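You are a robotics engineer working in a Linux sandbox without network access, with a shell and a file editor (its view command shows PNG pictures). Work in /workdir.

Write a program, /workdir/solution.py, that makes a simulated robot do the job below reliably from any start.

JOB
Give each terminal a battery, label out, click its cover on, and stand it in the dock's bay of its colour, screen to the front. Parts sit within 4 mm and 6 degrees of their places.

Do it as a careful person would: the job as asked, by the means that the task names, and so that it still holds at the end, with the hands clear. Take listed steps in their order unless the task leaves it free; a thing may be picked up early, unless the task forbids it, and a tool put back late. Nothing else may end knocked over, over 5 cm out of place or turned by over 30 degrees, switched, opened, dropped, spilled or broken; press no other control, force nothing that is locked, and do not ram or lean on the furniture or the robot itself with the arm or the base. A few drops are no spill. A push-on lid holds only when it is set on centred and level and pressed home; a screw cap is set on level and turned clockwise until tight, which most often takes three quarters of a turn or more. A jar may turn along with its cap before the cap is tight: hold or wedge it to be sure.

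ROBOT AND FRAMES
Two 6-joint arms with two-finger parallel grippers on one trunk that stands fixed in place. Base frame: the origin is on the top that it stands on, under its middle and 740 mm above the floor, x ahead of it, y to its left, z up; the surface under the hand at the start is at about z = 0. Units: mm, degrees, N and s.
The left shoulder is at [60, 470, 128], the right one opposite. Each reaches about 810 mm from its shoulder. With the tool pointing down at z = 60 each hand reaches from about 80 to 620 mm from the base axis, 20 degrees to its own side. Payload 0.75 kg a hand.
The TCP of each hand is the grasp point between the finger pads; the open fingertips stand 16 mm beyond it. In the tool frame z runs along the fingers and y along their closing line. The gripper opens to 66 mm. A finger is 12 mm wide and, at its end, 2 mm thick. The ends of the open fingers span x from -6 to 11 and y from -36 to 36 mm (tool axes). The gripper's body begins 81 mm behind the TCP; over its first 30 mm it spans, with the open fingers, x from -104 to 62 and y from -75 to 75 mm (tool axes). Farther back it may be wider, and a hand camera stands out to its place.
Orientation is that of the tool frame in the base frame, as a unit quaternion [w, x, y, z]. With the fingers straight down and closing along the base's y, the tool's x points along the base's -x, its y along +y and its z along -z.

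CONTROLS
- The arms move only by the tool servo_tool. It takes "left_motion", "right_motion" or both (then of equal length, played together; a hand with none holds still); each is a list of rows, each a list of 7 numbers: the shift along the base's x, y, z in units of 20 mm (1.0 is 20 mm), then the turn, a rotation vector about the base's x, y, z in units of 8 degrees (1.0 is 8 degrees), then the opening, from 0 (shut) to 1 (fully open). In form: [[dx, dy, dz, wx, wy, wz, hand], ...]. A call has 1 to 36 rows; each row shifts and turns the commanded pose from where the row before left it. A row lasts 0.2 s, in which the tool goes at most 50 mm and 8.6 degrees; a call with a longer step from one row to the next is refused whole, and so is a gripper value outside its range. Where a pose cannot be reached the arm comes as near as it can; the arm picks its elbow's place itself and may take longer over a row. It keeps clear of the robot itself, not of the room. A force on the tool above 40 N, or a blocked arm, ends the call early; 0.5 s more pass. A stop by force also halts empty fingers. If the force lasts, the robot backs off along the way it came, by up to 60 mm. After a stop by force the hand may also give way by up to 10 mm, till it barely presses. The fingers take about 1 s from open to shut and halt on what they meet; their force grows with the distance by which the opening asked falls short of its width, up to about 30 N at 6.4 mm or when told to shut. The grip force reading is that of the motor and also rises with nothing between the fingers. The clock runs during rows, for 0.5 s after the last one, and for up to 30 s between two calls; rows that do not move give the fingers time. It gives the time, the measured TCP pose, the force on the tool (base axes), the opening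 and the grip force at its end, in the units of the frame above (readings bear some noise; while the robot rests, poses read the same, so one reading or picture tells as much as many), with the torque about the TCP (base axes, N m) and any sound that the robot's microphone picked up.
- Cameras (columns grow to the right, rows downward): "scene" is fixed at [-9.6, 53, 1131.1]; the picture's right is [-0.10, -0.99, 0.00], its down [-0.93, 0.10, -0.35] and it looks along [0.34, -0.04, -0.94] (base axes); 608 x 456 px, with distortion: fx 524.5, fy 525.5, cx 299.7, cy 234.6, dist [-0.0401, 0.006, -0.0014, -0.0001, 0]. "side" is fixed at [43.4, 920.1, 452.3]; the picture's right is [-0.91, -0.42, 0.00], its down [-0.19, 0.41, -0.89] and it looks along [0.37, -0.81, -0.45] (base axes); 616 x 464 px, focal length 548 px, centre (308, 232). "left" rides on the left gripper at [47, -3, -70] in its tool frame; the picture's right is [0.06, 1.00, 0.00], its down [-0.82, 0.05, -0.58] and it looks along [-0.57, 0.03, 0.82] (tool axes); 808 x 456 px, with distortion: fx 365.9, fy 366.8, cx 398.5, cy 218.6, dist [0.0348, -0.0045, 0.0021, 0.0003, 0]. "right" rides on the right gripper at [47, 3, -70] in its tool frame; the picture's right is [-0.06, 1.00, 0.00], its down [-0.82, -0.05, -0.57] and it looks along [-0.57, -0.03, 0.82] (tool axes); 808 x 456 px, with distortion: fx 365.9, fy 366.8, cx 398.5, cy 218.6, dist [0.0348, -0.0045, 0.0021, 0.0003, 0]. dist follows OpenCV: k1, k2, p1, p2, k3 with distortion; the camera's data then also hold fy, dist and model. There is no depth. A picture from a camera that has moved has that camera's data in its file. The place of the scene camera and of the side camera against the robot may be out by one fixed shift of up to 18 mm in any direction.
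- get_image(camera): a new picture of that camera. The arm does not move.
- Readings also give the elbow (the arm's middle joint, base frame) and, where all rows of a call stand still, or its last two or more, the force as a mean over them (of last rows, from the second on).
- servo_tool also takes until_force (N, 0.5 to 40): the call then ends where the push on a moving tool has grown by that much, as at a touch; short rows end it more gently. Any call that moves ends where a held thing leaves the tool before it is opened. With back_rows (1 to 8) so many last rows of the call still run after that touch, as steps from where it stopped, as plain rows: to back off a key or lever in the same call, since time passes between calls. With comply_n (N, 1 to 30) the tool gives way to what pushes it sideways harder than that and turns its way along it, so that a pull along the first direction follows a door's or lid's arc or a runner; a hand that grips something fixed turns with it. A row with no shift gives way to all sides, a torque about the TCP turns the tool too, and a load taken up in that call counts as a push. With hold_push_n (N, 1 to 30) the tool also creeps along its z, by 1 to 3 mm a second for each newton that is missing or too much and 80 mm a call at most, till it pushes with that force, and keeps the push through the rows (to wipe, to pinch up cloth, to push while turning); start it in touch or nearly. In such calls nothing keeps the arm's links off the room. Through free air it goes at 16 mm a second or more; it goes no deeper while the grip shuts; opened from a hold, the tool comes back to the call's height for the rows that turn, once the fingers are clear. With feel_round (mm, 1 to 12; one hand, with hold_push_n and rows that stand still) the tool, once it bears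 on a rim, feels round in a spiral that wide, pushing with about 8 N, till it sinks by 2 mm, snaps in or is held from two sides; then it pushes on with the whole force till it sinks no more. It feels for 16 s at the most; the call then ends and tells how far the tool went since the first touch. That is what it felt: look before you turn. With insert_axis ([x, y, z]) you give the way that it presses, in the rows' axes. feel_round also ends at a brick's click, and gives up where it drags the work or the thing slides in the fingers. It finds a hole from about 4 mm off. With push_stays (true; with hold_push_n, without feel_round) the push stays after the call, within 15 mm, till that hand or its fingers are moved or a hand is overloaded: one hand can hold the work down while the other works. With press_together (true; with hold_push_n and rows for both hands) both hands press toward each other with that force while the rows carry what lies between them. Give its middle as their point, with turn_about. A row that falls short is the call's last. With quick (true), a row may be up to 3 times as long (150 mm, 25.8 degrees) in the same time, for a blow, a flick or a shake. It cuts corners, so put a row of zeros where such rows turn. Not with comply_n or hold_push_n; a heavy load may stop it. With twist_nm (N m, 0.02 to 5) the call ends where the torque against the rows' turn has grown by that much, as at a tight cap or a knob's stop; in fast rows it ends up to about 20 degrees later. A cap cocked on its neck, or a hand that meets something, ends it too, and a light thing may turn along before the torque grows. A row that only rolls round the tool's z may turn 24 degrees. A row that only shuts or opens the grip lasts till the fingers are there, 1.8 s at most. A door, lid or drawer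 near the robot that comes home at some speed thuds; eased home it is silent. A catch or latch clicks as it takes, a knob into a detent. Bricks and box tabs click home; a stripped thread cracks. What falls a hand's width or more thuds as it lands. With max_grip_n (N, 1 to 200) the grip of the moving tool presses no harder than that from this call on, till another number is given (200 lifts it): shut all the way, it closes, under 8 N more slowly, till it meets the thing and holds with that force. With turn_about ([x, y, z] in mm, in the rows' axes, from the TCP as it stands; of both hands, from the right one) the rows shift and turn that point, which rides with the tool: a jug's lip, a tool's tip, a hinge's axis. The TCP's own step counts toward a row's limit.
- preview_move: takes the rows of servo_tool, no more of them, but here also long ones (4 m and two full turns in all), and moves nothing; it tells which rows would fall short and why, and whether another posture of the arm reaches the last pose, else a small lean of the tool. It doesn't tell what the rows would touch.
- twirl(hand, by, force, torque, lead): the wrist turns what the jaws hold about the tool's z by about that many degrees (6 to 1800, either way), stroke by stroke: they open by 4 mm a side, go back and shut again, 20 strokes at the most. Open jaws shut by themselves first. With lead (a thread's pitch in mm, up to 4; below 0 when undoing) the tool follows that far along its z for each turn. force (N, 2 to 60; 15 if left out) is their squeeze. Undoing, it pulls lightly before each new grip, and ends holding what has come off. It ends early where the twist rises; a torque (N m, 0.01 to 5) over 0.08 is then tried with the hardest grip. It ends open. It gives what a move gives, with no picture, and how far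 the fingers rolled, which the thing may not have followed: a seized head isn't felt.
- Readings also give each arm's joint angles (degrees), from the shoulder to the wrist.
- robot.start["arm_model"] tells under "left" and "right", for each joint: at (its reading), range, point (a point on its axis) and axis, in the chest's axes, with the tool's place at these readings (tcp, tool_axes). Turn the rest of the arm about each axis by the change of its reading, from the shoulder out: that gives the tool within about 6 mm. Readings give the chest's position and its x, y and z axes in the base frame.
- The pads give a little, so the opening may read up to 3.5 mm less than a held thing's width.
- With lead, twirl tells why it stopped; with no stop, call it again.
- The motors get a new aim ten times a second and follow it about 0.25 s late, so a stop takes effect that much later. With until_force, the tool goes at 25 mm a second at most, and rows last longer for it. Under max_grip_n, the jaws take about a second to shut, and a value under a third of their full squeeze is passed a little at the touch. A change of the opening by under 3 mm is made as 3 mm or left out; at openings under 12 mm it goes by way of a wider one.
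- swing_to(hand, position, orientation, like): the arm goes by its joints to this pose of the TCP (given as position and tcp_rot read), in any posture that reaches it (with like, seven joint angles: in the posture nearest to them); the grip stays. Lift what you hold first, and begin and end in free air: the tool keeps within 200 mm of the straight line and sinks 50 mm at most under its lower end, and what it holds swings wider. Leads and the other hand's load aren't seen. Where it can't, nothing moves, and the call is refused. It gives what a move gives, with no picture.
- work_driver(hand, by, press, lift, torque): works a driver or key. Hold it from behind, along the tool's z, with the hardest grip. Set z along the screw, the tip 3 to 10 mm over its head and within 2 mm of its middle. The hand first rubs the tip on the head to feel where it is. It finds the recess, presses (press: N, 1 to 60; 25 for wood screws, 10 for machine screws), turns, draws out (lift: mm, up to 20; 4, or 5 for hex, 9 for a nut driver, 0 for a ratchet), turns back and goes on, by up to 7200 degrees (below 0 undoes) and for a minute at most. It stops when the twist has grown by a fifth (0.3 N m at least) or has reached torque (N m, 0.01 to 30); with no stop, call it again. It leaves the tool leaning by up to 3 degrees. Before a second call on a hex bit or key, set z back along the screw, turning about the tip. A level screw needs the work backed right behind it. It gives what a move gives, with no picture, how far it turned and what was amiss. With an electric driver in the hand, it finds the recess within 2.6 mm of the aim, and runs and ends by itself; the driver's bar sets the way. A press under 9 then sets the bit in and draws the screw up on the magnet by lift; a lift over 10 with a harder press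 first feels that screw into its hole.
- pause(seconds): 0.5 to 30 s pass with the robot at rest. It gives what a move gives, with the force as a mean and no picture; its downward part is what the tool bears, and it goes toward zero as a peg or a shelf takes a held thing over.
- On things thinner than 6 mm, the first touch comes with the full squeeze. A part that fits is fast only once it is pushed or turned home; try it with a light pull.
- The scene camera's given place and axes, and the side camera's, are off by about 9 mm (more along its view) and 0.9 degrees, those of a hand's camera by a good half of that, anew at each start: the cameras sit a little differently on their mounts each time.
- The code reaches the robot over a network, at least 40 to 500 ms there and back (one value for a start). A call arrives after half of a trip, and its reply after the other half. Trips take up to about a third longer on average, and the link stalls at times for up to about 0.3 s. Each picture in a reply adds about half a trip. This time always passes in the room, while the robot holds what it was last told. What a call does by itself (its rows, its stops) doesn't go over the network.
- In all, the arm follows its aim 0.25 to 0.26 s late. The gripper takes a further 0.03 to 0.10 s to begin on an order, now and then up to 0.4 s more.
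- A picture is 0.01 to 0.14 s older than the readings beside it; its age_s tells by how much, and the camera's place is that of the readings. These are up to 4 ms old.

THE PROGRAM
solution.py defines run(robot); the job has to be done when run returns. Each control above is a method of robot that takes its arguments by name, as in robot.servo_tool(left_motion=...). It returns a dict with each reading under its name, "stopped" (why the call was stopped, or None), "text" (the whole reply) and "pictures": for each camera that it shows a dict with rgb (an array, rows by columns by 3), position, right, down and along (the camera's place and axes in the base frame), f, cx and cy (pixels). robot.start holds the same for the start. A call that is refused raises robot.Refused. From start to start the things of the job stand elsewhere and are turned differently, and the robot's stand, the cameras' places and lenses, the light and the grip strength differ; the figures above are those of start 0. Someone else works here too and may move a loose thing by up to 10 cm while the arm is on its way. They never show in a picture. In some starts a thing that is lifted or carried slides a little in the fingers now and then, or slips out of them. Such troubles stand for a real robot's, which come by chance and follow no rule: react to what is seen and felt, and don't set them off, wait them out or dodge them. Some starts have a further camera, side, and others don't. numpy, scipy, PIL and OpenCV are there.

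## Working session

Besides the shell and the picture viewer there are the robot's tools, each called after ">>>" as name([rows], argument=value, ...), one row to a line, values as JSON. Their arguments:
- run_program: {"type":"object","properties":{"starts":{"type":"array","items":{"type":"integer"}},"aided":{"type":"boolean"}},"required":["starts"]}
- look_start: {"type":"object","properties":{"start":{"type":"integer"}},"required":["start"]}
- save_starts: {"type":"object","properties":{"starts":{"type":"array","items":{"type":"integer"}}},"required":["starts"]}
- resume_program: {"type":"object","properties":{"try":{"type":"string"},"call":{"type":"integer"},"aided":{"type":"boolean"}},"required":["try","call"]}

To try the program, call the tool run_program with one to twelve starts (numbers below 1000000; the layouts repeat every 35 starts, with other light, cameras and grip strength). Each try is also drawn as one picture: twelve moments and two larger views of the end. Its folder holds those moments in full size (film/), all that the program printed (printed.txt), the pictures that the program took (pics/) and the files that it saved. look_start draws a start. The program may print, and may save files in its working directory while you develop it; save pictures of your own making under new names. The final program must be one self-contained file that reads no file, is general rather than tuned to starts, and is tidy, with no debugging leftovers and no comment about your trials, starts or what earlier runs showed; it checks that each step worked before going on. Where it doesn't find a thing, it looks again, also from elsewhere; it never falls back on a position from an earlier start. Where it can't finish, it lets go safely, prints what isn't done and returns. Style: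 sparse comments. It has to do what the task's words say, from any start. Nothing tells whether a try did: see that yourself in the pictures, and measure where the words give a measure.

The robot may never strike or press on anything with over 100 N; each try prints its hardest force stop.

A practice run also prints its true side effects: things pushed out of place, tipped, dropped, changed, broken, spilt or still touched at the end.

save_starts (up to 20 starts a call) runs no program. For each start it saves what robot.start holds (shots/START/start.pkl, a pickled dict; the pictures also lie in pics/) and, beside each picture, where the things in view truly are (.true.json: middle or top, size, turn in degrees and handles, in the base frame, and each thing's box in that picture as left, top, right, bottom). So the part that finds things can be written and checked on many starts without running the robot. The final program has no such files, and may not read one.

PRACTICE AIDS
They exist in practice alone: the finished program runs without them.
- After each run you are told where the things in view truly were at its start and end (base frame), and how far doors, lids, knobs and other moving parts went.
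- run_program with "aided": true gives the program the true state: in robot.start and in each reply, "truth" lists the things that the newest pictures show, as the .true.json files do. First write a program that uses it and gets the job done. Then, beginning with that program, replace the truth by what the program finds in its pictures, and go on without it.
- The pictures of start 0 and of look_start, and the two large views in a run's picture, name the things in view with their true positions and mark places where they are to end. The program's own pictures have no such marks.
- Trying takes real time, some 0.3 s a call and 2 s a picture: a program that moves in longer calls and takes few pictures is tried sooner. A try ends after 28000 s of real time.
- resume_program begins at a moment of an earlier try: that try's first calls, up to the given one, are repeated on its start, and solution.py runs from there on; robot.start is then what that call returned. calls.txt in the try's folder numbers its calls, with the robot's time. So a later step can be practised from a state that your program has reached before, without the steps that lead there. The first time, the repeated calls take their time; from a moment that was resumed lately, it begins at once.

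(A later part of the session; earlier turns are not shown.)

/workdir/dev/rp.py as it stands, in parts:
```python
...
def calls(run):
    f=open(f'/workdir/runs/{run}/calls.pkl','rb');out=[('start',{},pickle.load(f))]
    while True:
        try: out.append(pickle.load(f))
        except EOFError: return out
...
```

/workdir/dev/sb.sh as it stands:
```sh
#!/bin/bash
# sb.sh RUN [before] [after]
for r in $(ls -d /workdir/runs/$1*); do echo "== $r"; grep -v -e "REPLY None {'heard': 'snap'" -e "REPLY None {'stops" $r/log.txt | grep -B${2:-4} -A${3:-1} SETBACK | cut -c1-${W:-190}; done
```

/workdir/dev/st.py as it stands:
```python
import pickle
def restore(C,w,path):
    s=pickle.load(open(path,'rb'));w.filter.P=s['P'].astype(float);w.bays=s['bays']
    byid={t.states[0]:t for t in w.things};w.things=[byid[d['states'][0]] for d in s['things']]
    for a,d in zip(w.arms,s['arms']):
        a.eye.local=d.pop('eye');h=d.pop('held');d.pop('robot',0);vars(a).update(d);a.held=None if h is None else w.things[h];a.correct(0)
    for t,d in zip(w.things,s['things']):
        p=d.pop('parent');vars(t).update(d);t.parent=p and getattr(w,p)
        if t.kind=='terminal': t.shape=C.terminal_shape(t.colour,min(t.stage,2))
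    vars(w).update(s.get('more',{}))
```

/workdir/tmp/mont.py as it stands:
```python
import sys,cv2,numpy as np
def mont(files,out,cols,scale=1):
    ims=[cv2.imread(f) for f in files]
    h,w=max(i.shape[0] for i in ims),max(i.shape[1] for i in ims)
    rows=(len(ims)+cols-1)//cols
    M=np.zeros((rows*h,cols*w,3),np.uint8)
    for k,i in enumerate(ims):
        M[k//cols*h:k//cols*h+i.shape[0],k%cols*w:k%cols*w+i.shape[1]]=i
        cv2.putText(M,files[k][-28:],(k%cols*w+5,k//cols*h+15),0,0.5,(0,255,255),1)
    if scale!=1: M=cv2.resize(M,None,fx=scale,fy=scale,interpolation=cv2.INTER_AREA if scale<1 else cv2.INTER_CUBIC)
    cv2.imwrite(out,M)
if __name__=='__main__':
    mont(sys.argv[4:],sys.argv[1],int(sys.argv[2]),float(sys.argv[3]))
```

>>> run_program(starts=[22,29,51,55,45,69,36,37,39,40,41,43])

```text
start 22: the program ran to its end; ended at 953 s after 603 calls; force stops 1, the hardest at 40 N; side effects: none; picture: runs/022_start22/film.png
truly, at the start (base frame, mm): red terminal middle [162.0, 194.0, 11.0], turned 90.0 degrees; battery pack middle [-36.0, -259.0, 9.0], turned -10.0 degrees; yellow terminal middle [248.0, 404.0, 11.0], turned 84.0 degrees; battery pack middle [174.0, -108.0, 9.0], turned -113.0 degrees; green terminal middle [210.0, 98.0, 11.0], turned 88.0 degrees; battery pack middle [9.0, -137.0, 9.0], turned 14.0 degrees; blue terminal middle [154.0, 297.0, 11.0], turned 72.0 degrees; battery pack middle [440.0, -389.0, 9.0], turned -59.0 degrees; battery cover middle [228.0, -195.0, 6.0], turned -74.0 degrees; battery cover middle [116.0, -250.0, 6.0], turned -102.0 degrees; battery cover middle [253.0, -398.0, 6.0], turned -79.0 degrees; battery cover middle [139.0, -350.0, 6.0], turned -124.0 degrees;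 terminal leaflet middle [481.0, 263.0, 133.0], turned -91.0 degrees
truly, at the end (base frame, mm): red terminal middle [344.0, 74.0, 92.0], turned 90.0 degrees; battery pack middle [355.0, -15.0, 103.0], turned 90.0 degrees; yellow terminal middle [345.0, -16.0, 92.0], turned 90.0 degrees; battery pack middle [353.0, -107.0, 103.0], turned 90.0 degrees; green terminal middle [346.0, -108.0, 92.0], turned 90.0 degrees; battery pack middle [352.0, -197.0, 103.0], turned 91.0 degrees; blue terminal middle [345.0, -197.0, 92.0], turned 91.0 degrees; battery pack middle [352.0, 75.0, 103.0], turned 90.0 degrees; battery cover middle [363.0, -108.0, 104.0], turned -90.0 degrees; battery cover middle [361.0, 74.0, 104.0], turned -90.0 degrees; battery cover middle [362.0, -197.0, 104.0], turned -89.0 degrees; battery cover middle [361.0, -16.0, 104.0], turned -90.0 degrees; terminal leaflet middle [481.0, 263.0, 133.0], turned -91.0 degrees; steel roller middle [305.0, 725.0, 24.0], turned -90.0 degrees; steel roller middle [305.0, 769.0, 24.0], turned -90.0 degrees
the left arm was stopped
the left arm was stopped
the right arm was stopped
the right arm was stopped
the cover is not where it was
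the yellow terminal is not where it was
[3, 3, 3, 3]
calls 603 wall 1675 cpu 88

start 29: the program ran to its end; ended at 765 s after 562 calls; force stops 0; side effects: none; picture: runs/022_start29/film.png
truly, at the start (base frame, mm): red terminal middle [317.0, 241.0, 11.0], turned 79.0 degrees; battery pack middle [291.0, -184.0, 9.0], turned 171.0 degrees; yellow terminal middle [214.0, 430.0, 11.0], turned -1.0 degrees; battery pack middle [364.0, -45.0, 9.0], turned 88.0 degrees; green terminal middle [305.0, 88.0, 11.0], turned 87.0 degrees; battery pack middle [155.0, -185.0, 9.0], turned 113.0 degrees; blue terminal middle [432.0, 387.0, 11.0], turned 101.0 degrees; battery pack middle [238.0, -387.0, 9.0], turned 116.0 degrees; battery cover middle [383.0, -133.0, 6.0], turned 141.0 degrees; battery cover middle [419.0, -248.0, 6.0], turned -113.0 degrees; battery cover middle [268.0, -312.0, 6.0], turned -105.0 degrees; battery cover middle [358.0, -432.0, 6.0], turned 6.0 degrees; terminal leaflet middle [629.0, 327.0, 133.0], turned -88.0 degrees
truly, at the end (base frame, mm): red terminal middle [495.0, 124.0, 92.0], turned 90.0 degrees; battery pack middle [502.0, 123.0, 103.0], turned 90.0 degrees; yellow terminal middle [495.0, 33.0, 92.0], turned 90.0 degrees; battery pack middle [502.0, -58.0, 103.0], turned 90.0 degrees; green terminal middle [494.0, -58.0, 92.0], turned 90.0 degrees; battery pack middle [503.0, 33.0, 103.0], turned 90.0 degrees; blue terminal middle [495.0, -147.0, 92.0], turned 90.0 degrees; battery pack middle [502.0, -148.0, 103.0], turned 90.0 degrees; battery cover middle [511.0, -57.0, 104.0], turned 90.0 degrees; battery cover middle [512.0, 124.0, 104.0], turned -90.0 degrees; battery cover middle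 [512.0, 33.0, 104.0], turned -90.0 degrees; battery cover middle [511.0, -147.0, 104.0], turned 90.0 degrees; terminal leaflet middle [629.0, 327.0, 133.0], turned -88.0 degrees
the red terminal is not where it was
[3, 3, 3, 3]
calls 562 wall 1318 cpu 57

start 51: the program ran to its end; ended at 631 s after 483 calls; force stops 0; side effects: none; picture: runs/022_start51/film.png
truly, at the start (base frame, mm): red terminal middle [263.0, 173.0, 11.0], turned 87.0 degrees; battery pack middle [138.0, -297.0, 9.0], turned -18.0 degrees; yellow terminal middle [342.0, 441.0, 11.0], turned 132.0 degrees; battery pack middle [306.0, -109.0, 9.0], turned 97.0 degrees; green terminal middle [256.0, 35.0, 11.0], turned 120.0 degrees; battery pack middle [548.0, -479.0, 9.0], turned -120.0 degrees; blue terminal middle [281.0, 282.0, 11.0], turned -79.0 degrees; battery pack middle [188.0, -574.0, 9.0], turned -72.0 degrees; battery cover middle [345.0, -214.0, 6.0], turned -97.0 degrees; battery cover middle [250.0, -264.0, 6.0], turned -97.0 degrees; battery cover middle [437.0, -404.0, 6.0], turned -71.0 degrees; battery cover middle [264.0, -376.0, 6.0], turned -168.0 degrees; terminal leaflet middle [582.0, 261.0, 133.0], turned -87.0 degrees
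truly, at the end (base frame, mm): red terminal middle [445.0, 74.0, 92.0], turned 90.0 degrees; battery pack middle [452.0, 74.0, 103.0], turned 90.0 degrees; yellow terminal middle [445.0, -17.0, 92.0], turned 90.0 degrees; battery pack middle [452.0, -107.0, 103.0], turned 90.0 degrees; green terminal middle [445.0, -107.0, 92.0], turned 90.0 degrees; battery pack middle [452.0, -197.0, 103.0], turned 90.0 degrees; blue terminal middle [445.0, -197.0, 92.0], turned 90.0 degrees; battery pack middle [452.0, -18.0, 103.0], turned 90.0 degrees; battery cover middle [461.0, -107.0, 104.0], turned -90.0 degrees; battery cover middle [461.0, 74.0, 104.0], turned -90.0 degrees; battery cover middle [462.0, -197.0, 104.0], turned -90.0 degrees; battery cover middle [461.0, -17.0, 104.0], turned -90.0 degrees; terminal leaflet middle [582.0, 261.0, 133.0], turned -87.0 degrees; steel roller middle [405.0, 725.0, 24.0], turned -90.0 degrees
the battery is not where it was
[3, 3, 3, 3]
calls 483 wall 1215 cpu 55

start 55: the program ran to its end; ended at 729 s after 563 calls; force stops 3, the hardest at 40 N; side effects: none; picture: runs/022_start55/film.png
truly, at the start (base frame, mm): red terminal middle [312.0, 253.0, 11.0], turned -91.0 degrees; battery pack middle [158.0, -125.0, 9.0], turned 16.0 degrees; yellow terminal middle [262.0, 501.0, 11.0], turned -95.0 degrees; battery pack middle [433.0, -351.0, 9.0], turned 71.0 degrees; green terminal middle [266.0, 117.0, 11.0], turned -135.0 degrees; battery pack middle [308.0, -27.0, 9.0], turned 79.0 degrees; blue terminal middle [382.0, 354.0, 11.0], turned 62.0 degrees; battery pack middle [169.0, -231.0, 9.0], turned 62.0 degrees; battery cover middle [287.0, -106.0, 6.0], turned -115.0 degrees; battery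 cover middle [267.0, -204.0, 6.0], turned -85.0 degrees; battery cover middle [358.0, -234.0, 6.0], turned -27.0 degrees; battery cover middle [207.0, -401.0, 6.0], turned -135.0 degrees; terminal leaflet middle [581.0, 388.0, 133.0], turned -91.0 degrees
truly, at the end (base frame, mm): red terminal middle [446.0, 174.0, 92.0], turned 90.0 degrees; battery pack middle [453.0, 173.0, 103.0], turned 90.0 degrees; yellow terminal middle [446.0, 82.0, 92.0], turned 90.0 degrees; battery pack middle [453.0, 82.0, 103.0], turned 90.0 degrees; green terminal middle [445.0, -7.0, 92.0], turned 90.0 degrees; battery pack middle [453.0, -7.0, 103.0], turned 90.0 degrees; blue terminal middle [445.0, -97.0, 92.0], turned 90.0 degrees; battery pack middle [453.0, -97.0, 103.0], turned 90.0 degrees; battery cover middle [462.0, -6.0, 104.0], turned -90.0 degrees; battery cover middle [462.0, -97.0, 104.0], turned -90.0 degrees; battery cover middle [462.0, 174.0, 104.0], turned -90.0 degrees; battery cover middle [462.0, 82.0, 104.0], turned -90.0 degrees; terminal leaflet middle [581.0, 388.0, 133.0], turned -91.0 degrees
the left arm was stopped
the right arm was stopped
the right arm was stopped
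the right arm was stopped
the cover is not where it was
[3, 3, 3, 3]
calls 563 wall 1261 cpu 62

start 45: the program ran to its end; ended at 792 s after 536 calls; force stops 0; side effects: none; picture: runs/022_start45/film.png
truly, at the start (base frame, mm): red terminal middle [379.0, 235.0, 11.0], turned 90.0 degrees; battery pack middle [301.0, -150.0, 9.0], turned 60.0 degrees; yellow terminal middle [350.0, 492.0, 11.0], turned 146.0 degrees; battery pack middle [627.0, -412.0, 9.0], turned -46.0 degrees; green terminal middle [311.0, 70.0, 11.0], turned 121.0 degrees; battery pack middle [272.0, -59.0, 9.0], turned 122.0 degrees; blue terminal middle [381.0, 356.0, 11.0], turned 78.0 degrees; battery pack middle [212.0, -408.0, 9.0], turned 21.0 degrees; battery cover middle [402.0, -156.0, 6.0], turned 122.0 degrees; battery cover middle [411.0, -248.0, 6.0], turned -56.0 degrees; battery cover middle [296.0, -269.0, 6.0], turned -121.0 degrees; battery cover middle [436.0, -456.0, 6.0], turned -83.0 degrees; terminal leaflet middle [616.0, 296.0, 133.0], turned -83.0 degrees
truly, at the end (base frame, mm): red terminal middle [495.0, 122.0, 92.0], turned 90.0 degrees; battery pack middle [502.0, 122.0, 103.0], turned 90.0 degrees; yellow terminal middle [495.0, 33.0, 92.0], turned 90.0 degrees; battery pack middle [502.0, -148.0, 103.0], turned 90.0 degrees; green terminal middle [495.0, -58.0, 92.0], turned 90.0 degrees; battery pack middle [502.0, -57.0, 103.0], turned 90.0 degrees; blue terminal middle [495.0, -148.0, 92.0], turned 90.0 degrees; battery pack middle [502.0, 33.0, 103.0], turned 90.0 degrees; battery cover middle [511.0, -57.0, 104.0], turned 90.0 degrees; battery cover middle [511.0, -148.0, 104.0], turned -90.0 degrees; battery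 cover middle [512.0, 122.0, 104.0], turned -90.0 degrees; battery cover middle [512.0, 33.0, 104.0], turned -90.0 degrees; terminal leaflet middle [616.0, 296.0, 133.0], turned -83.0 degrees
the red terminal is not where it was
[3, 3, 3, 3]
calls 536 wall 1353 cpu 58

start 69: the program ran to its end; ended at 609 s after 467 calls; force stops 7, the hardest at 85 N; side effects: terminal battery is still touched; picture: runs/022_start69/film.png
truly, at the start (base frame, mm): red terminal middle [245.0, 199.0, 11.0], turned 92.0 degrees; battery pack middle [221.0, -412.0, 9.0], turned -122.0 degrees; yellow terminal middle [254.0, 456.0, 11.0], turned -23.0 degrees; battery pack middle [196.0, 46.0, 9.0], turned -40.0 degrees; green terminal middle [316.0, 91.0, 11.0], turned 98.0 degrees; battery pack middle [461.0, -323.0, 9.0], turned 79.0 degrees; blue terminal middle [352.0, 294.0, 11.0], turned 84.0 degrees; battery pack middle [85.0, -227.0, 9.0], turned 72.0 degrees; battery cover middle [291.0, -144.0, 6.0], turned -90.0 degrees; battery cover middle [240.0, -278.0, 6.0], turned -97.0 degrees; battery cover middle [427.0, -395.0, 6.0], turned -90.0 degrees; battery cover middle [477.0, -505.0, 6.0], turned -116.0 degrees; terminal leaflet middle [567.0, 275.0, 133.0], turned -86.0 degrees
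truly, at the end (base frame, mm): red terminal middle [445.0, 73.0, 92.0], turned 90.0 degrees; battery pack middle [182.0, -135.0, 10.0], turned 101.0 degrees; yellow terminal middle [233.0, -10.0, 11.0], turned 90.0 degrees; green terminal middle [445.0, -106.0, 92.0], turned 90.0 degrees; battery pack middle [452.0, -106.0, 103.0], turned 90.0 degrees; blue terminal middle [445.0, -196.0, 92.0], turned 90.0 degrees; battery pack middle [453.0, -196.0, 103.0], turned 90.0 degrees; battery cover middle [461.0, -106.0, 104.0], turned -90.0 degrees; battery cover middle [462.0, 73.0, 104.0], turned -90.0 degrees; battery cover middle [462.0, -196.0, 104.0], turned -90.0 degrees; battery cover middle [477.0, -505.0, 6.0], turned -116.0 degrees; terminal leaflet middle [567.0, 275.0, 133.0], turned -86.0 degrees; steel roller middle [405.0, 725.0, 24.0], turned -90.0 degrees
the green terminal is not where it was
the right arm was stopped
the right arm was stopped
the right arm was stopped
the right arm was stopped
the right arm was stopped
RuntimeError: too many: the right arm was stopped
calls 467 wall 1114 cpu 57

start 36: the program ran to its end; ended at 695 s after 518 calls; force stops 0; side effects: none; picture: runs/022_start36/film.png
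truly, at the start (base frame, mm): red terminal middle [338.0, 243.0, 11.0], turned 93.0 degrees; battery pack middle [356.0, 86.0, 9.0], turned 83.0 degrees; yellow terminal middle [349.0, 487.0, 11.0], turned -79.0 degrees; battery pack middle [247.0, -460.0, 9.0], turned -42.0 degrees; green terminal middle [238.0, 51.0, 11.0], turned 90.0 degrees; battery pack middle [230.0, -363.0, 9.0], turned 78.0 degrees; blue terminal middle [369.0, 333.0, 11.0], turned 86.0 degrees; battery pack middle [124.0, -106.0, 9.0], turned 80.0 degrees; battery cover middle [334.0, -74.0, 6.0], turned 180.0 degrees; battery cover middle [321.0, -162.0, 6.0], turned -116.0 degrees; battery cover middle [351.0, -292.0, 6.0], turned -122.0 degrees; battery cover middle [497.0, -478.0, 6.0], turned 31.0 degrees; terminal leaflet middle [639.0, 316.0, 133.0], turned -90.0 degrees
truly, at the end (base frame, mm): red terminal middle [494.0, 123.0, 92.0], turned 90.0 degrees; battery pack middle [502.0, -58.0, 103.0], turned 90.0 degrees; yellow terminal middle [495.0, 34.0, 92.0], turned 90.0 degrees; battery pack middle [502.0, 34.0, 103.0], turned 90.0 degrees; green terminal middle [495.0, -58.0, 92.0], turned 90.0 degrees; battery pack middle [502.0, -148.0, 103.0], turned 90.0 degrees; blue terminal middle [495.0, -148.0, 92.0], turned 90.0 degrees; battery pack middle [502.0, 123.0, 103.0], turned 90.0 degrees; battery cover middle [511.0, -58.0, 104.0], turned -90.0 degrees; battery cover middle [511.0, 123.0, 104.0], turned -90.0 degrees; battery cover middle [511.0, -148.0, 104.0], turned -90.0 degrees; battery cover middle [511.0, 34.0, 104.0], turned 90.0 degrees; terminal leaflet middle [639.0, 316.0, 133.0], turned -90.0 degrees
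[3, 3, 3, 3]
calls 518 wall 1341 cpu 52

start 37: the program ran to its end; ended at 719 s after 558 calls; force stops 0; side effects: none; picture: runs/022_start37/film.png
truly, at the start (base frame, mm): red terminal middle [214.0, 277.0, 11.0], turned 88.0 degrees; battery pack middle [231.0, -19.0, 9.0], turned 27.0 degrees; yellow terminal middle [349.0, 515.0, 11.0], turned -78.0 degrees; battery pack middle [193.0, -183.0, 9.0], turned 67.0 degrees; green terminal middle [316.0, 168.0, 11.0], turned 116.0 degrees; battery pack middle [176.0, -315.0, 9.0], turned 38.0 degrees; blue terminal middle [365.0, 406.0, 11.0], turned 109.0 degrees; battery pack middle [313.0, -118.0, 9.0], turned 140.0 degrees; battery cover middle [336.0, 26.0, 6.0], turned 32.0 degrees; battery cover middle [340.0, -211.0, 6.0], turned -69.0 degrees; battery cover middle [438.0, -237.0, 6.0], turned -87.0 degrees; battery cover middle [379.0, -409.0, 6.0], turned -84.0 degrees; terminal leaflet middle [578.0, 380.0, 133.0], turned -87.0 degrees
truly, at the end (base frame, mm): red terminal middle [444.0, 173.0, 92.0], turned 90.0 degrees; battery pack middle [452.0, 173.0, 103.0], turned 90.0 degrees; yellow terminal middle [446.0, 82.0, 92.0], turned 90.0 degrees; battery pack middle [452.0, -98.0, 103.0], turned 90.0 degrees; green terminal middle [445.0, -8.0, 92.0], turned 90.0 degrees; battery pack middle [453.0, 83.0, 103.0], turned 90.0 degrees; blue terminal middle [444.0, -98.0, 92.0], turned 90.0 degrees; battery pack middle [453.0, -8.0, 103.0], turned 90.0 degrees; battery cover middle [462.0, -7.0, 104.0], turned 90.0 degrees; battery cover middle [461.0, 173.0, 104.0], turned -90.0 degrees; battery cover middle [461.0, -98.0, 104.0], turned -90.0 degrees; battery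 cover middle [462.0, 82.0, 104.0], turned -90.0 degrees; terminal leaflet middle [578.0, 380.0, 133.0], turned -87.0 degrees
the red terminal is not where it was
[3, 3, 3, 3]
calls 558 wall 1388 cpu 58

start 39: the program ran to its end; ended at 839 s after 698 calls; force stops 0; side effects: none; picture: runs/022_start39/film.png
truly, at the start (base frame, mm): red terminal middle [319.0, 207.0, 11.0], turned 99.0 degrees; battery pack middle [515.0, -175.0, 9.0], turned -24.0 degrees; yellow terminal middle [331.0, 505.0, 11.0], turned 115.0 degrees; battery pack middle [204.0, -19.0, 9.0], turned 163.0 degrees; green terminal middle [312.0, 88.0, 11.0], turned -105.0 degrees; battery pack middle [126.0, -276.0, 9.0], turned -173.0 degrees; blue terminal middle [351.0, 358.0, 11.0], turned 65.0 degrees; battery pack middle [283.0, -64.0, 9.0], turned -116.0 degrees; battery cover middle [354.0, -145.0, 6.0], turned -85.0 degrees; battery cover middle [321.0, -230.0, 6.0], turned -84.0 degrees; battery cover middle [337.0, -329.0, 6.0], turned 89.0 degrees; battery cover middle [468.0, -320.0, 6.0], turned -175.0 degrees; terminal leaflet middle [567.0, 365.0, 133.0], turned -83.0 degrees
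truly, at the end (base frame, mm): red terminal middle [445.0, 173.0, 92.0], turned 90.0 degrees; battery pack middle [452.0, 174.0, 103.0], turned 90.0 degrees; yellow terminal middle [445.0, 83.0, 92.0], turned 90.0 degrees; battery pack middle [452.0, -97.0, 103.0], turned 90.0 degrees; green terminal middle [444.0, -8.0, 92.0], turned 90.0 degrees; battery pack middle [452.0, 82.0, 103.0], turned 90.0 degrees; blue terminal middle [445.0, -97.0, 92.0], turned 90.0 degrees; battery pack middle [452.0, -7.0, 103.0], turned 90.0 degrees; battery cover middle [461.0, -8.0, 104.0], turned -90.0 degrees; battery cover middle [461.0, 173.0, 104.0], turned -90.0 degrees; battery cover middle [461.0, 83.0, 104.0], turned 90.0 degrees; battery cover middle [461.0, -97.0, 104.0], turned -90.0 degrees; terminal leaflet middle [567.0, 365.0, 133.0], turned -83.0 degrees
[3, 3, 3, 3]
calls 698 wall 1560 cpu 70

start 40: the program ran to its end; ended at 672 s after 550 calls; force stops 0; side effects: none; picture: runs/022_start40/film.png
truly, at the start (base frame, mm): red terminal middle [313.0, 296.0, 11.0], turned 91.0 degrees; battery pack middle [271.0, 61.0, 9.0], turned -125.0 degrees; yellow terminal middle [361.0, 508.0, 11.0], turned -66.0 degrees; battery pack middle [312.0, -399.0, 9.0], turned -165.0 degrees; green terminal middle [276.0, 178.0, 11.0], turned 83.0 degrees; battery pack middle [193.0, -73.0, 9.0], turned -138.0 degrees; blue terminal middle [325.0, 395.0, 11.0], turned 92.0 degrees; battery pack middle [286.0, -309.0, 9.0], turned 41.0 degrees; battery cover middle [330.0, -82.0, 6.0], turned -97.0 degrees; battery cover middle [290.0, -179.0, 6.0], turned -107.0 degrees; battery cover middle [386.0, -271.0, 6.0], turned 159.0 degrees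; battery cover middle [407.0, -366.0, 6.0], turned -65.0 degrees; terminal leaflet middle [638.0, 371.0, 133.0], turned -90.0 degrees
truly, at the end (base frame, mm): red terminal middle [495.0, 172.0, 92.0], turned 90.0 degrees; battery pack middle [503.0, -8.0, 103.0], turned 90.0 degrees; yellow terminal middle [495.0, 84.0, 92.0], turned 90.0 degrees; battery pack middle [502.0, 83.0, 103.0], turned 90.0 degrees; green terminal middle [495.0, -8.0, 92.0], turned 90.0 degrees; battery pack middle [502.0, 172.0, 103.0], turned 90.0 degrees; blue terminal middle [495.0, -97.0, 92.0], turned 90.0 degrees; battery pack middle [503.0, -96.0, 103.0], turned 90.0 degrees; battery cover middle [512.0, -8.0, 104.0], turned -90.0 degrees; battery cover middle [512.0, 172.0, 104.0], turned -90.0 degrees; battery cover middle [512.0, -97.0, 104.0], turned 90.0 degrees; battery cover middle [511.0, 84.0, 104.0], turned -90.0 degrees; terminal leaflet middle [638.0, 371.0, 133.0], turned -90.0 degrees
the red terminal has moved
the cover is not where it was
[3, 3, 3, 3]
calls 550 wall 1233 cpu 56

start 41: the program ran to its end; ended at 772 s after 492 calls; force stops 0; side effects: none; picture: runs/022_start41/film.png
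truly, at the start (base frame, mm): red terminal middle [288.0, 245.0, 11.0], turned 90.0 degrees; battery pack middle [425.0, -59.0, 9.0], turned -6.0 degrees; yellow terminal middle [280.0, 443.0, 11.0], turned 63.0 degrees; battery pack middle [221.0, -377.0, 9.0], turned 114.0 degrees; green terminal middle [277.0, 102.0, 11.0], turned 115.0 degrees; battery pack middle [312.0, -68.0, 9.0], turned 150.0 degrees; blue terminal middle [310.0, 334.0, 11.0], turned 86.0 degrees; battery pack middle [177.0, -127.0, 9.0], turned -136.0 degrees; battery cover middle [359.0, -183.0, 6.0], turned -112.0 degrees; battery cover middle [420.0, -257.0, 6.0], turned -87.0 degrees; battery cover middle [302.0, -277.0, 6.0], turned 140.0 degrees; battery cover middle [514.0, -435.0, 6.0], turned -36.0 degrees; terminal leaflet middle [626.0, 330.0, 133.0], turned -89.0 degrees
truly, at the end (base frame, mm): red terminal middle [494.0, 124.0, 92.0], turned 90.0 degrees; battery pack middle [502.0, 33.0, 103.0], turned 90.0 degrees; yellow terminal middle [494.0, 34.0, 92.0], turned 90.0 degrees; battery pack middle [502.0, -147.0, 103.0], turned 90.0 degrees; green terminal middle [495.0, -58.0, 92.0], turned 90.0 degrees; battery pack middle [502.0, -58.0, 103.0], turned 90.0 degrees; blue terminal middle [494.0, -148.0, 92.0], turned 90.0 degrees; battery pack middle [502.0, 123.0, 103.0], turned 90.0 degrees; battery cover middle [511.0, -58.0, 104.0], turned -90.0 degrees; battery cover middle [511.0, 124.0, 104.0], turned -90.0 degrees; battery cover middle [511.0, -148.0, 104.0], turned 90.0 degrees; battery cover middle [511.0, 34.0, 104.0], turned -90.0 degrees; terminal leaflet middle [626.0, 330.0, 133.0], turned -89.0 degrees
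[3, 3, 3, 3]
calls 492 wall 1374 cpu 52

start 43: the program ran to its end; ended at 663 s after 490 calls; force stops 0; side effects: none; picture: runs/022_start43/film.png
truly, at the start (base frame, mm): red terminal middle [330.0, 238.0, 11.0], turned 91.0 degrees; battery pack middle [190.0, 138.0, 9.0], turned 48.0 degrees; yellow terminal middle [415.0, 447.0, 11.0], turned -67.0 degrees; battery pack middle [256.0, -347.0, 9.0], turned -175.0 degrees; green terminal middle [365.0, 55.0, 11.0], turned 45.0 degrees; battery pack middle [322.0, -137.0, 9.0], turned -95.0 degrees; blue terminal middle [400.0, 332.0, 11.0], turned -96.0 degrees; battery pack middle [540.0, -293.0, 9.0], turned -79.0 degrees; battery cover middle [406.0, -85.0, 6.0], turned -11.0 degrees; battery cover middle [411.0, -230.0, 6.0], turned -108.0 degrees; battery cover middle [290.0, -256.0, 6.0], turned -93.0 degrees; battery cover middle [375.0, -365.0, 6.0], turned -43.0 degrees; terminal leaflet middle [629.0, 354.0, 133.0], turned -89.0 degrees
truly, at the end (base frame, mm): red terminal middle [495.0, 124.0, 92.0], turned 90.0 degrees; battery pack middle [503.0, -148.0, 103.0], turned 90.0 degrees; yellow terminal middle [495.0, 34.0, 92.0], turned 90.0 degrees; battery pack middle [502.0, 34.0, 103.0], turned 90.0 degrees; green terminal middle [495.0, -57.0, 92.0], turned 90.0 degrees; battery pack middle [502.0, -57.0, 103.0], turned 90.0 degrees; blue terminal middle [495.0, -148.0, 92.0], turned 90.0 degrees; battery pack middle [503.0, 124.0, 103.0], turned 90.0 degrees; battery cover middle [511.0, -57.0, 104.0], turned -90.0 degrees; battery cover middle [512.0, 124.0, 104.0], turned -90.0 degrees; battery cover middle [512.0, -148.0, 104.0], turned -90.0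 degrees; battery cover middle [511.0, 34.0, 104.0], turned -90.0 degrees; terminal leaflet middle [629.0, 354.0, 133.0], turned -89.0 degrees
[3, 3, 3, 3]
calls 490 wall 1296 cpu 50
```

```bash
cd /workdir; cp -r src bak/src_022; W=150 dev/sb.sh 022_start69 5 0; W=150 dev/sb.sh 022_start55 4 0;  W=150 dev/sb.sh 022_start22 3 0; grep -A9 -h " drag " runs/022*/log.txt | grep -v -e look -e align| cut -c1-170
```

```text
== /workdir/runs/022_start69
26 look l ..+.+......._ 0.5s
28 look r +.....++...++ 0.7s
28 pick green terminal left [313.8  92.2  -0.1   0.   -0.1  98.2] [ -0.  -11.   20.  127.3 127.3   0. ]
31 look l ++.+......... 0.1s
33 look l +x.x......... 0.2s
33 SETBACK the green terminal is not where it was
--
248 clasp red terminal 55.5
250 look r ++....... 0.1s
250 held [0.1 0.  0.3 0.2 0.5 0.1]
250 handover [160.   50.  250.   84.9  35.2  35.2]
251 REPLY stopped in row 5 (right hand): the held thing left the tool; the commanded pose is now the measured one {}
251 SETBACK the right arm was stopped
--
447 look r .....+. 0.1s
447   align [0.1 0.4 0.3] 0.3
448 clasp battery 35.0
450 look r .....+. 0.1s
450 held [-0.  -0.1 -0.6 -0.1 -0.6 -0. ]
451 SETBACK the right arm was stopped
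452 put battery [290. -90.   0.   0.   0.  90.]
454 look r +.++.+. 0.1s
456 look r ..+..+. 0.1s
458 REPLY stopped in row 7 (right hand): the force on the tool passed its limit at 40 N (the readings are from after the stop); the commanded pose is 
458 SETBACK the right arm was stopped
460 REPLY stopped in row 3 (right hand): the force on the tool passed its limit at 85 N (the readings are from after the stop); the commanded pose is 
460 put battery [ 170. -150.    0.    0.    0.   90.]
461 REPLY stopped in row 3 (right hand): the force on the tool passed its limit at 65 N (the readings are from after the stop); the commanded pose is 
461 SETBACK the right arm was stopped
463 REPLY stopped in row 3 (right hand): the force on the tool passed its limit at 46 N (the readings are from after the stop); the commanded pose is 
463 put battery [ 170. -150.    0.    0.    0.   90.]
464 REPLY stopped in row 3 (right hand): the force on the tool passed its limit at 45 N (the readings are from after the stop); the commanded pose is 
464 SETBACK the right arm was stopped
466 REPLY stopped in row 3 (right hand): the force on the tool passed its limit at 48 N (the readings are from after the stop); the commanded pose is 
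466 put battery [ 170. -130.    0.    0.    0.   90.]
467 REPLY stopped in row 3 (right hand): the force on the tool passed its limit at 54 N (the readings are from after the stop); the commanded pose is 
467 SETBACK the right arm was stopped
== /workdir/runs/022_start55
34 look l .+.+......... 0.1s
34 held [ 0.9  0.1 -0.  -0.1  0.2 -0.2]
34 put green terminal [210. -10.   0.   0.   0. 150.]
35 REPLY stopped in row 5 (left hand): the held thing left the tool; the commanded pose is now the measured one {}
35 SETBACK the left arm was stopped
--
465 look r .....+ 0.0s
465   align [2.5 0.8 1.1] 1.0
466   force [-7.6, -5.5, 38.4] (array([1. , 0.7, 0.1]), np.float64(0.5018293534541941))
467 REPLY stopped in row 2 (right hand): the force on the tool passed its limit at 40 N (the readings are from after the stop); the commanded pose is 
467 SETBACK the right arm was stopped
--
474 look r .....+ 0.0s
474   align [0.5 0.8 0.7] 1.1
475   force [-5.1, -3.8, 32.2] (array([ 0.3,  0.6, -0.2]), np.float64(0.13446330190133016))
476 REPLY stopped in row 3 (right hand): the force on the tool passed its limit at 40 N (the readings are from after the stop); the commanded pose is 
476 SETBACK the right arm was stopped
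--
487 look r .....+ 0.0s
487   align [-0.4  0.7 -0.2] 0.3
488   force [-9.7, -2.9, 33.4] (array([-0.2,  0.9, -0. ]), np.float64(0.3051097141355646))
489 REPLY stopped in row 7 (right hand): the force on the tool passed its limit at 40 N (the readings are from after the stop); the commanded pose is 
489 SETBACK the right arm was stopped
492 drag cover right [ 210.8 -401.9   -0.     0.     0.    44.5] [ 260.8 -401.9   -0.     0.     0.    44.5] [  2.6  -1.5  27.6  46.6 173.9   0. ]
494 look r .....x 0.1s
494 SETBACK the cover is not where it was
== /workdir/runs/022_start22
178 held [-0.2  0.  -0.5 -0.1  0.1  0. ]
178 put red terminal [210. -10.   0.   0.   0.  30.]
179 REPLY stopped in row 5 (left hand): the held thing left the tool; the commanded pose is now the measured one {}
179 SETBACK the left arm was stopped
--
309   align [ 0.3 -0.7 -0.7] 0.2
310 clasp blue terminal 55.6
311 REPLY stopped in row 4 (left hand): the held thing left the tool; the commanded pose is now the measured one {}
311 SETBACK the left arm was stopped
--
340   align [-0.4  0.9 -0. ] 0.3
341 clasp battery 35.1
342 REPLY stopped in row 4 (right hand): the held thing left the tool; the commanded pose is now the measured one {}
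342 SETBACK the right arm was stopped
--
496   align [ 0.1 -0.1  0.9] 0.4
497   force [-2.8, -3.4, 27.5] (array([-0.6, -0.3, -0.1]), np.float64(0.2138957080011327))
498 REPLY stopped in row 13 (right hand): the force on the tool passed its limit at 40 N (the readings are from after the stop); the commanded pose is
498 SETBACK the right arm was stopped
501 drag cover right [ 140.3 -351.5    0.1   -0.    -0.    56.3] [ 215.3 -351.5    0.1   -0.    -0.    56.3] [   7.    -0.    27.6   -0.  -165.    -0.
503 look r .....x 0.1s
503 SETBACK the cover is not where it was
--
516 held [-0.6  0.1 -0.4  0.1  0.1  0.1]
520 look r +.++.+ 0.1s
522 look r ...+.+ 0.1s
522 SETBACK the yellow terminal is not where it was
490 drag cover right [ 139.8 -351.7    0.1   -0.     0.    56.2] [ 214.8 -351.7    0.1   -0.     0.    56.2] [   7.    -0.    27.6   -0.  -165.    -0. ]
497   force [-2.8, -3.4, 27.5] (array([-0.6, -0.3, -0.1]), np.float64(0.2138957080011327))
498 REPLY stopped in row 13 (right hand): the force on the tool passed its limit at 40 N (the readings are from after the stop); the commanded pose is now the measured on
498 SETBACK the right arm was stopped
501 drag cover right [ 140.3 -351.5    0.1   -0.    -0.    56.3] [ 215.3 -351.5    0.1   -0.    -0.    56.3] [   7.    -0.    27.6   -0.  -165.    -0. ]
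503 SETBACK the cover is not where it was
507 pick cover right [ 199.  -347.1    0.     0.     0.    53.9] [  -0.    -6.5   21.7 -107.9  107.9   33. ]
--
297 drag yellow terminal left [217.8 430.3  -0.1   0.   -0.   -0.8] [267.8 430.3  -0.1   0.   -0.   -0.8] [ -3. -38.  37. 180.  -0.   0.]
304   force [-7.0, 4.3, 21.5] (array([-0.1,  0.8,  0.1]), np.float64(0.21936355250122092))
305   force [-12.1, -0.2, 16.0] (array([-1.6,  1.1, -0. ]), np.float64(0.451231229119291))
308 pick yellow terminal left [269.5 429.9  -0.   -0.    0.   -0.7] [ -0.  -11.   20.  127.3 127.3   0. ]
--
381 drag battery left [425.7 -61.6   0.    0.1  -0.   -6.4] [400.7 -18.3   0.    0.1  -0.   -6.4] [ -5.4   0.   35.9   0.  150.   -0. ]
388   force [1.6, -5.1, 6.3] (array([ 0.5,  0.6, -0.2]), np.float64(0.4374713262781121))
389   force [8.5, -17.1, 0.0] (array([-2.1,  4.1, -0.1]), np.float64(0.5711309657259027))
393 pick battery right [403.6 -22.2  -0.   -0.    0.   -6.4] [ -0.   -3.   26.  127.3 127.3   0. ]
--
429 drag battery right [ 216.7 -406.5    0.1    0.1   -0.    21.7] [ 266.7 -406.5    0.1    0.1   -0.    21.7] [  2.6  -1.5  34.   46.6 173.9   0. ]
437   force [-1.1, -2.4, 18.3] (array([-1.2,  0. , -0.2]), np.float64(0.22085615499554734))
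438   force [-13.6, -0.2, 24.3] (array([-1.4, -3. , -0.1]), np.float64(0.376781139793019))
441 pick battery right [ 267.2 -403.7   -0.    -0.    -0.    21.6] [ -0.   -3.   26.  127.3 127.3   0. ]
--
461 drag cover right [ 204.  -402.5   -0.     0.    -0.    44.5] [ 254.  -402.5   -0.     0.    -0.    44.5] [  2.6  -1.5  27.6  46.6 173.9   0. ]
466   force [-7.6, -5.5, 38.4] (array([1. , 0.7, 0.1]), np.float64(0.5018293534541941))
467 REPLY stopped in row 2 (right hand): the force on the tool passed its limit at 40 N (the readings are from after the stop); the commanded pose is now the measured one
467 SETBACK the right arm was stopped
470 drag cover right [ 204.1 -402.4   -0.     0.    -0.    44.5] [ 254.1 -402.4   -0.     0.    -0.    44.5] [  2.6  -1.5  27.6  46.6 173.9   0. ]
475   force [-5.1, -3.8, 32.2] (array([ 0.3,  0.6, -0.2]), np.float64(0.13446330190133016))
476 REPLY stopped in row 3 (right hand): the force on the tool passed its limit at 40 N (the readings are from after the stop); the commanded pose is now the measured one
476 SETBACK the right arm was stopped
479 drag cover right [ 208.  -401.9   -0.     0.     0.    44.4] [ 258.  -401.9   -0.     0.     0.    44.4] [  2.6  -1.5  27.6  46.6 173.9   0. ]
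488   force [-9.7, -2.9, 33.4] (array([-0.2,  0.9, -0. ]), np.float64(0.3051097141355646))
489 REPLY stopped in row 7 (right hand): the force on the tool passed its limit at 40 N (the readings are from after the stop); the commanded pose is now the measured one
--
492 drag cover right [ 210.8 -401.9   -0.     0.     0.    44.5] [ 260.8 -401.9   -0.     0.     0.    44.5] [  2.6  -1.5  27.6  46.6 173.9   0. ]
494 SETBACK the cover is not where it was
498 pick cover right [ 235.9 -402.7    0.    -0.     0.    45. ] [  -0.    -6.3   20.1 -121.  -121.   -12.7]
```

```bash
cd /workdir; ./py - <<'E'
from rp import *
L=calls('022_start69')
for n in range(448,468):
    a,k,r=L[n]
    if a=='servo_tool':
        rows=np.array(k['right_motion'])
        print(n,len(rows),rows[:,:3].sum(0)*20,r['right_position'],r['right_joint angles'],r['right_contact_force'],r['right_finger_gap'],[(q,str(v)[:150]) for q,v in r.items() if 'reach' in q])
E
grep -B12 "^448 clasp" runs/022_start69/log.txt | head -4;  R=runs/022_start69; python3 tmp/mont.py tmp/m.png 2 0.9 $R/0450.jpg $R/0454.jpg $R/0456.jpg $R/film/*11*; ls $R/film
```

```text
448 2 [0. 0. 0.] [225.7, -420.7, 23.8] [10.6, -12.3, 0.0, 147.7, 6.3, 54.2, 35.3] [-2.6, 0.9, 7.2] 35.0 []
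449 3 [ 8.6  0.6 40.8] [228.7, -422.2, 58.7] [10.4, -18.3, 0.0, 144.3, 5.4, 63.0, 36.2] [-1.9, 0.8, -6.9] 35.0 []
451 36 [ 23.5 389.6 194. ] [287.7, -67.5, 269.2] [65.5, 37.0, 0.0, 27.5, -14.4, 125.9, -90.9] [-7.8, -16.3, -10.3] 35.0 [('right hand out of reach, approached as far as the arm can', 'row 34 (row 34: joint 5 at its end (1 is at the shoulder); short by 11.0 mm and 4.0 degrees)')]
429 put yellow terminal [230. -10.   0.   0.   0.  90.]
432 look l ..+.... 0.1s
434 look l ..+.... 0.1s
438 look l ..+.... 0.1s
00_0s.png
01_25s.png
02_51s.png
03_92s.png
04_119s.png
05_152s.png
06_193s.png
07_240s.png
08_297s.png
09_410s.png
10_512s.png
11_609s.pngTraceback (most recent call last):
  File "<stdin>", line 6, in <module>
KeyError: 'right_motion'
```

View /workdir/tmp/m.png

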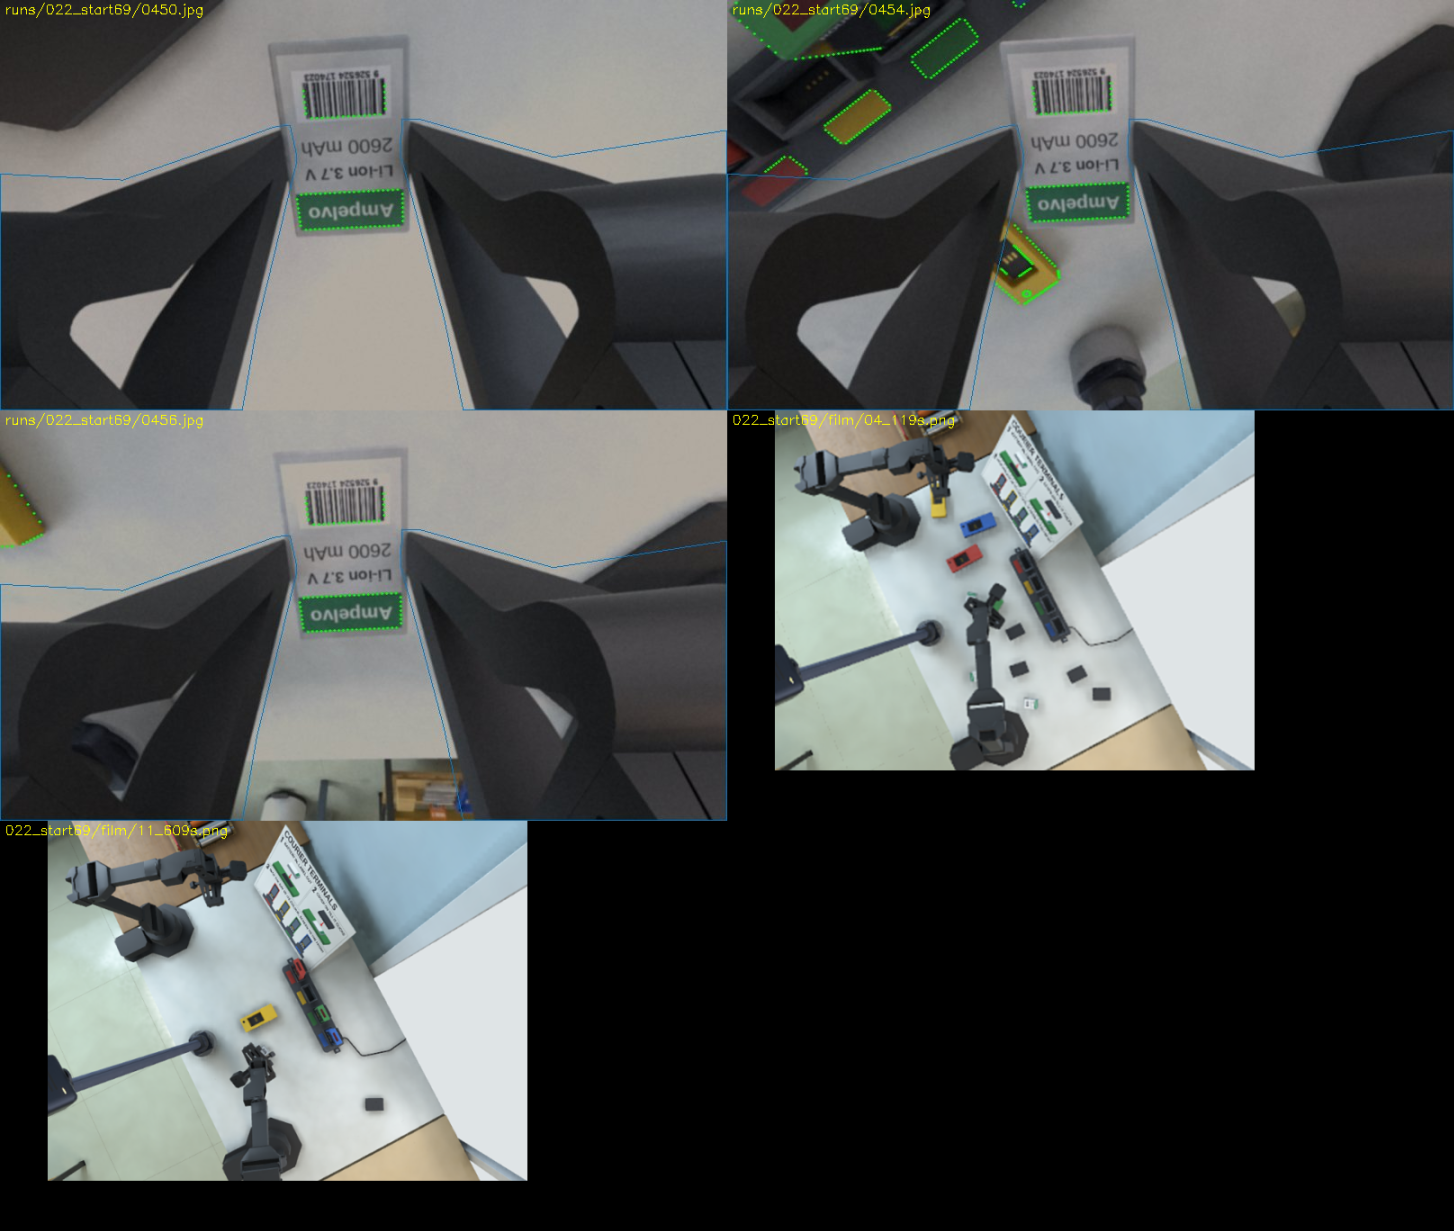

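```bash
cd /workdir; for s in 51 40 29; do W=150 dev/sb.sh 022_start$s 4 1; done; grep -c " pick " runs/022*/log.txt | tr '\n' ' '; echo; grep -E " (pick|put|drag|handover) " runs/022_start39/log.txt | cut -c1-100 | head -50; ./py -c "
from rp import *
m=calls('022_start39')[0][2]['arm_model']['left'];print([j['range'] for j in m['joints']] if 'joints' in m else m)"
```

```text
== /workdir/runs/022_start51
26 look l ..+.+..__.... 0.7s
28 look r +......++.x++ 0.6s
28 pick battery right [ 300.3 -107.5    0.    -0.     0.    96.7] [ -0.   -3.   26.  127.3 127.3   0. ]
31 look r +..+.x....+.. 0.3s
31 SETBACK the battery is not where it was
36 look r +..+.+....+.. 0.3s
== /workdir/runs/022_start40
162 look r +..+....... 0.1s
162 docked [-0.6 -1.1  1.   1.1  0.1  0.1]
162 pick red terminal left [309.2 296.1  -0.    0.2  -0.1  90.7] [ -0.  -11.   20.  127.3 127.3   0. ]
165 look l .++.+...... 0.3s
165 SETBACK the red terminal has moved
168 pick red terminal left [377.1 286.1  -0.1   0.    0.   89. ] [ -0.  -11.   20.  127.3 127.3   0. ]
--
352 look r ....++... 0.1s
352 seated battery [ 0.6  0.6  0.6  0.7 -0.3  0.2]
353 pick cover right [ 382.1 -267.9   -0.     0.    -0.   159. ] [ -0.   -3.   20.  127.3 127.3   0. ]
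355 look r +....... 0.1s
355 SETBACK the cover is not where it was
359 look r ...++.++ 0.5s
== /workdir/runs/022_start29
175 look r +..+....... 0.1s
175 docked [-0.7 -1.3  0.1  0.2  0.5  0.2]
175 pick red terminal left [321.9 241.8   0.   -0.   -0.   79.2] [ -0.  -11.   20.  127.3 127.3   0. ]
178 look l +x..+...... 0.3s
178 SETBACK the red terminal is not where it was
183 look l +_.++...... 0.7s
runs/022_start22/log.txt:20 runs/022_start29/log.txt:17 runs/022_start36/log.txt:15 runs/022_start37/log.txt:18 runs/022_start39/log.txt:22 runs/022_start40/log.txt:18 runs/022_start41/log.txt:16 runs/022_start43/log.txt:16 runs/022_start45/log.txt:17 runs/022_start51/log.txt:16 runs/022_start55/log.txt:17 runs/022_start69/log.txt:16 
24 pick green terminal left [ 304.7   85.    -0.    -0.1    0.  -105.3] [ -0.  -11.   20.  127.3 127
34 put green terminal [270.  30.   0.   0.   0.  60.]
42 pick battery right [ 275.1  -66.6   -0.     0.    -0.  -116.3] [ -0.   -3.   26.  127.3 127.3   0
110 pick cover right [ 345.3 -148.4   -0.2    0.1    0.1   95.5] [ -0.   -3.   20.  127.3 127.3   0.
140 pick green terminal left [266.6  30.1   0.1   0.    0.1  59.2] [ -0.  -11.   20.  127.3 127.3   
154 handover [160.  -50.  170.   41.8 100.8 100.8]
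189 pick red terminal left [310.7 205.3  -0.    0.   -0.1  99.1] [ -0.  -11.   20.  127.3 127.3   0.
199 put red terminal [270. -30.   0.   0.   0.   0.]
207 pick red terminal left [270.5 -30.   -0.   -0.    0.   -0.2] [ -0.  -11.   20.  127.3 127.3   0.
216 put red terminal [270. -30.   0.   0.   0.   0.]
224 pick red terminal left [269.2 -28.7   0.1  -0.    0.   -0.3] [ -0.  -11.   20.  127.3 127.3   0.
243 put red terminal [270. -30.   0.   0.   0.   0.]
251 pick red terminal left [270.  -29.4   0.   -0.    0.   -0.1] [ -0.  -11.   20.  127.3 127.3   0.
260 put red terminal [270. -30.   0.   0.   0.   0.]
268 pick red terminal left [269.9 -28.2   0.   -0.    0.   -0.1] [ -0.  -11.   20.  127.3 127.3   0.
279 put red terminal [270. -30.   0.   0.   0.   0.]
287 pick battery right [ 506.9 -177.2   -0.1    0.    -0.   -24. ] [ -0.   -3.   26.  127.3 127.3   
319 pick red terminal left [269.5 -28.    0.1  -0.1   0.   -0.1] [ -0.  -11.   20.  127.3 127.3   0.
337 put red terminal [270. -30.   0.   0.   0.   0.]
345 pick cover right [ 312.4 -232.1   -0.     0.    -0.    95.8] [ -0.   -3.   20.  127.3 127.3   0.
368 pick red terminal right [270.3 -28.9   0.1  -0.1   0.    0.2] [ -0.  -11.   20.  127.3 127.3   0
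377 handover [160.   50.  170.   84.9  35.2  35.2]
408 pick blue terminal left [342.5 356.6   0.   -0.   -0.   64.8] [ -0.  -11.   20.  127.3 127.3   0
417 put blue terminal [270. -30.   0.   0.   0.   0.]
425 pick battery right [195.4 -21.8  -0.1  -0.    0.  163.7] [ -0.   -3.   26.  127.3 127.3   0. ]
446 pick blue terminal left [271.8 -31.4  -0.2  -0.2  -0.1  -0.2] [ -0.  -11.   20.  127.3 127.3   0
460 put blue terminal [230. -10.   0.   0.   0.  90.]
468 pick cover right [ 460.6 -322.2    0.    -0.     0.     5.4] [ -0.   -3.   20.  127.3 127.3   0.
502 pick blue terminal left [229.4  -9.6  -0.1   0.1   0.1  89.8] [ -0.  -11.   20.  127.3 127.3   0
512 handover [160.  -50.  250.   41.8 100.8 100.8]
553 pick yellow terminal left [322.3 502.9  -0.   -0.    0.  114.5] [ -0.  -11.   20.  127.3 127.3  
567 put yellow terminal [230. -10.   0.   0.   0.  90.]
575 pick battery right [ 117.5 -278.4   -0.     0.    -0.1 -173. ] [ -0.   -3.   26.  127.3 127.3   
602 pick cover right [ 328.3 -330.6    0.1   -0.    -0.    89.1] [ -0.   -3.   20.  127.3 127.3   0.
651 pick yellow terminal right [231.9 -10.1  -0.1  -0.1  -0.1  90.6] [ -0.  -11.   20.  127.3 127.3 
666 handover [160.   50.  250.   84.9  35.2  35.2]
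{'at': [38.42, -1.66, 0.0, 91.41, 0.13, 91.45, 38.18], 'range': [[-175.0, 175.0], [-104.0, 70.0], [0.0, 0.0], [2.0, 178.0], [-175.0, 175.0], [-105.0, 126.0], [-175.0, 175.0]], 'point': [[60.0, 470.0, -48.0], [60.0, 470.0, 0.0], [60.0, 470.0, 0.0], [99.8, 438.4, 301.6], [256.5, 314.1, 302.5], [334.9, 252.0, 302.9], [333.0, 253.2, 198.2]], 'axis': [[0.0, 0.0, -1.0], [0.6214, 0.7835, 0.0], [0.0, 0.0, 0.0], [0.6214, 0.7835, 0.0], [-0.7835, 0.6214, -0.0044], [0.6214, 0.7835, -0.0022], [0.0177, -0.0113, 0.9998]], 'slides': [False, False, False, False, False, False, False], 'tcp': [331.4, 254.3, 103.2], 'tool_axes': [[-0.9999, 0.0032, 0.017], [0.0034, 0.9999, 0.0112], [-0.0169, 0.0113, -0.9998]]}
```

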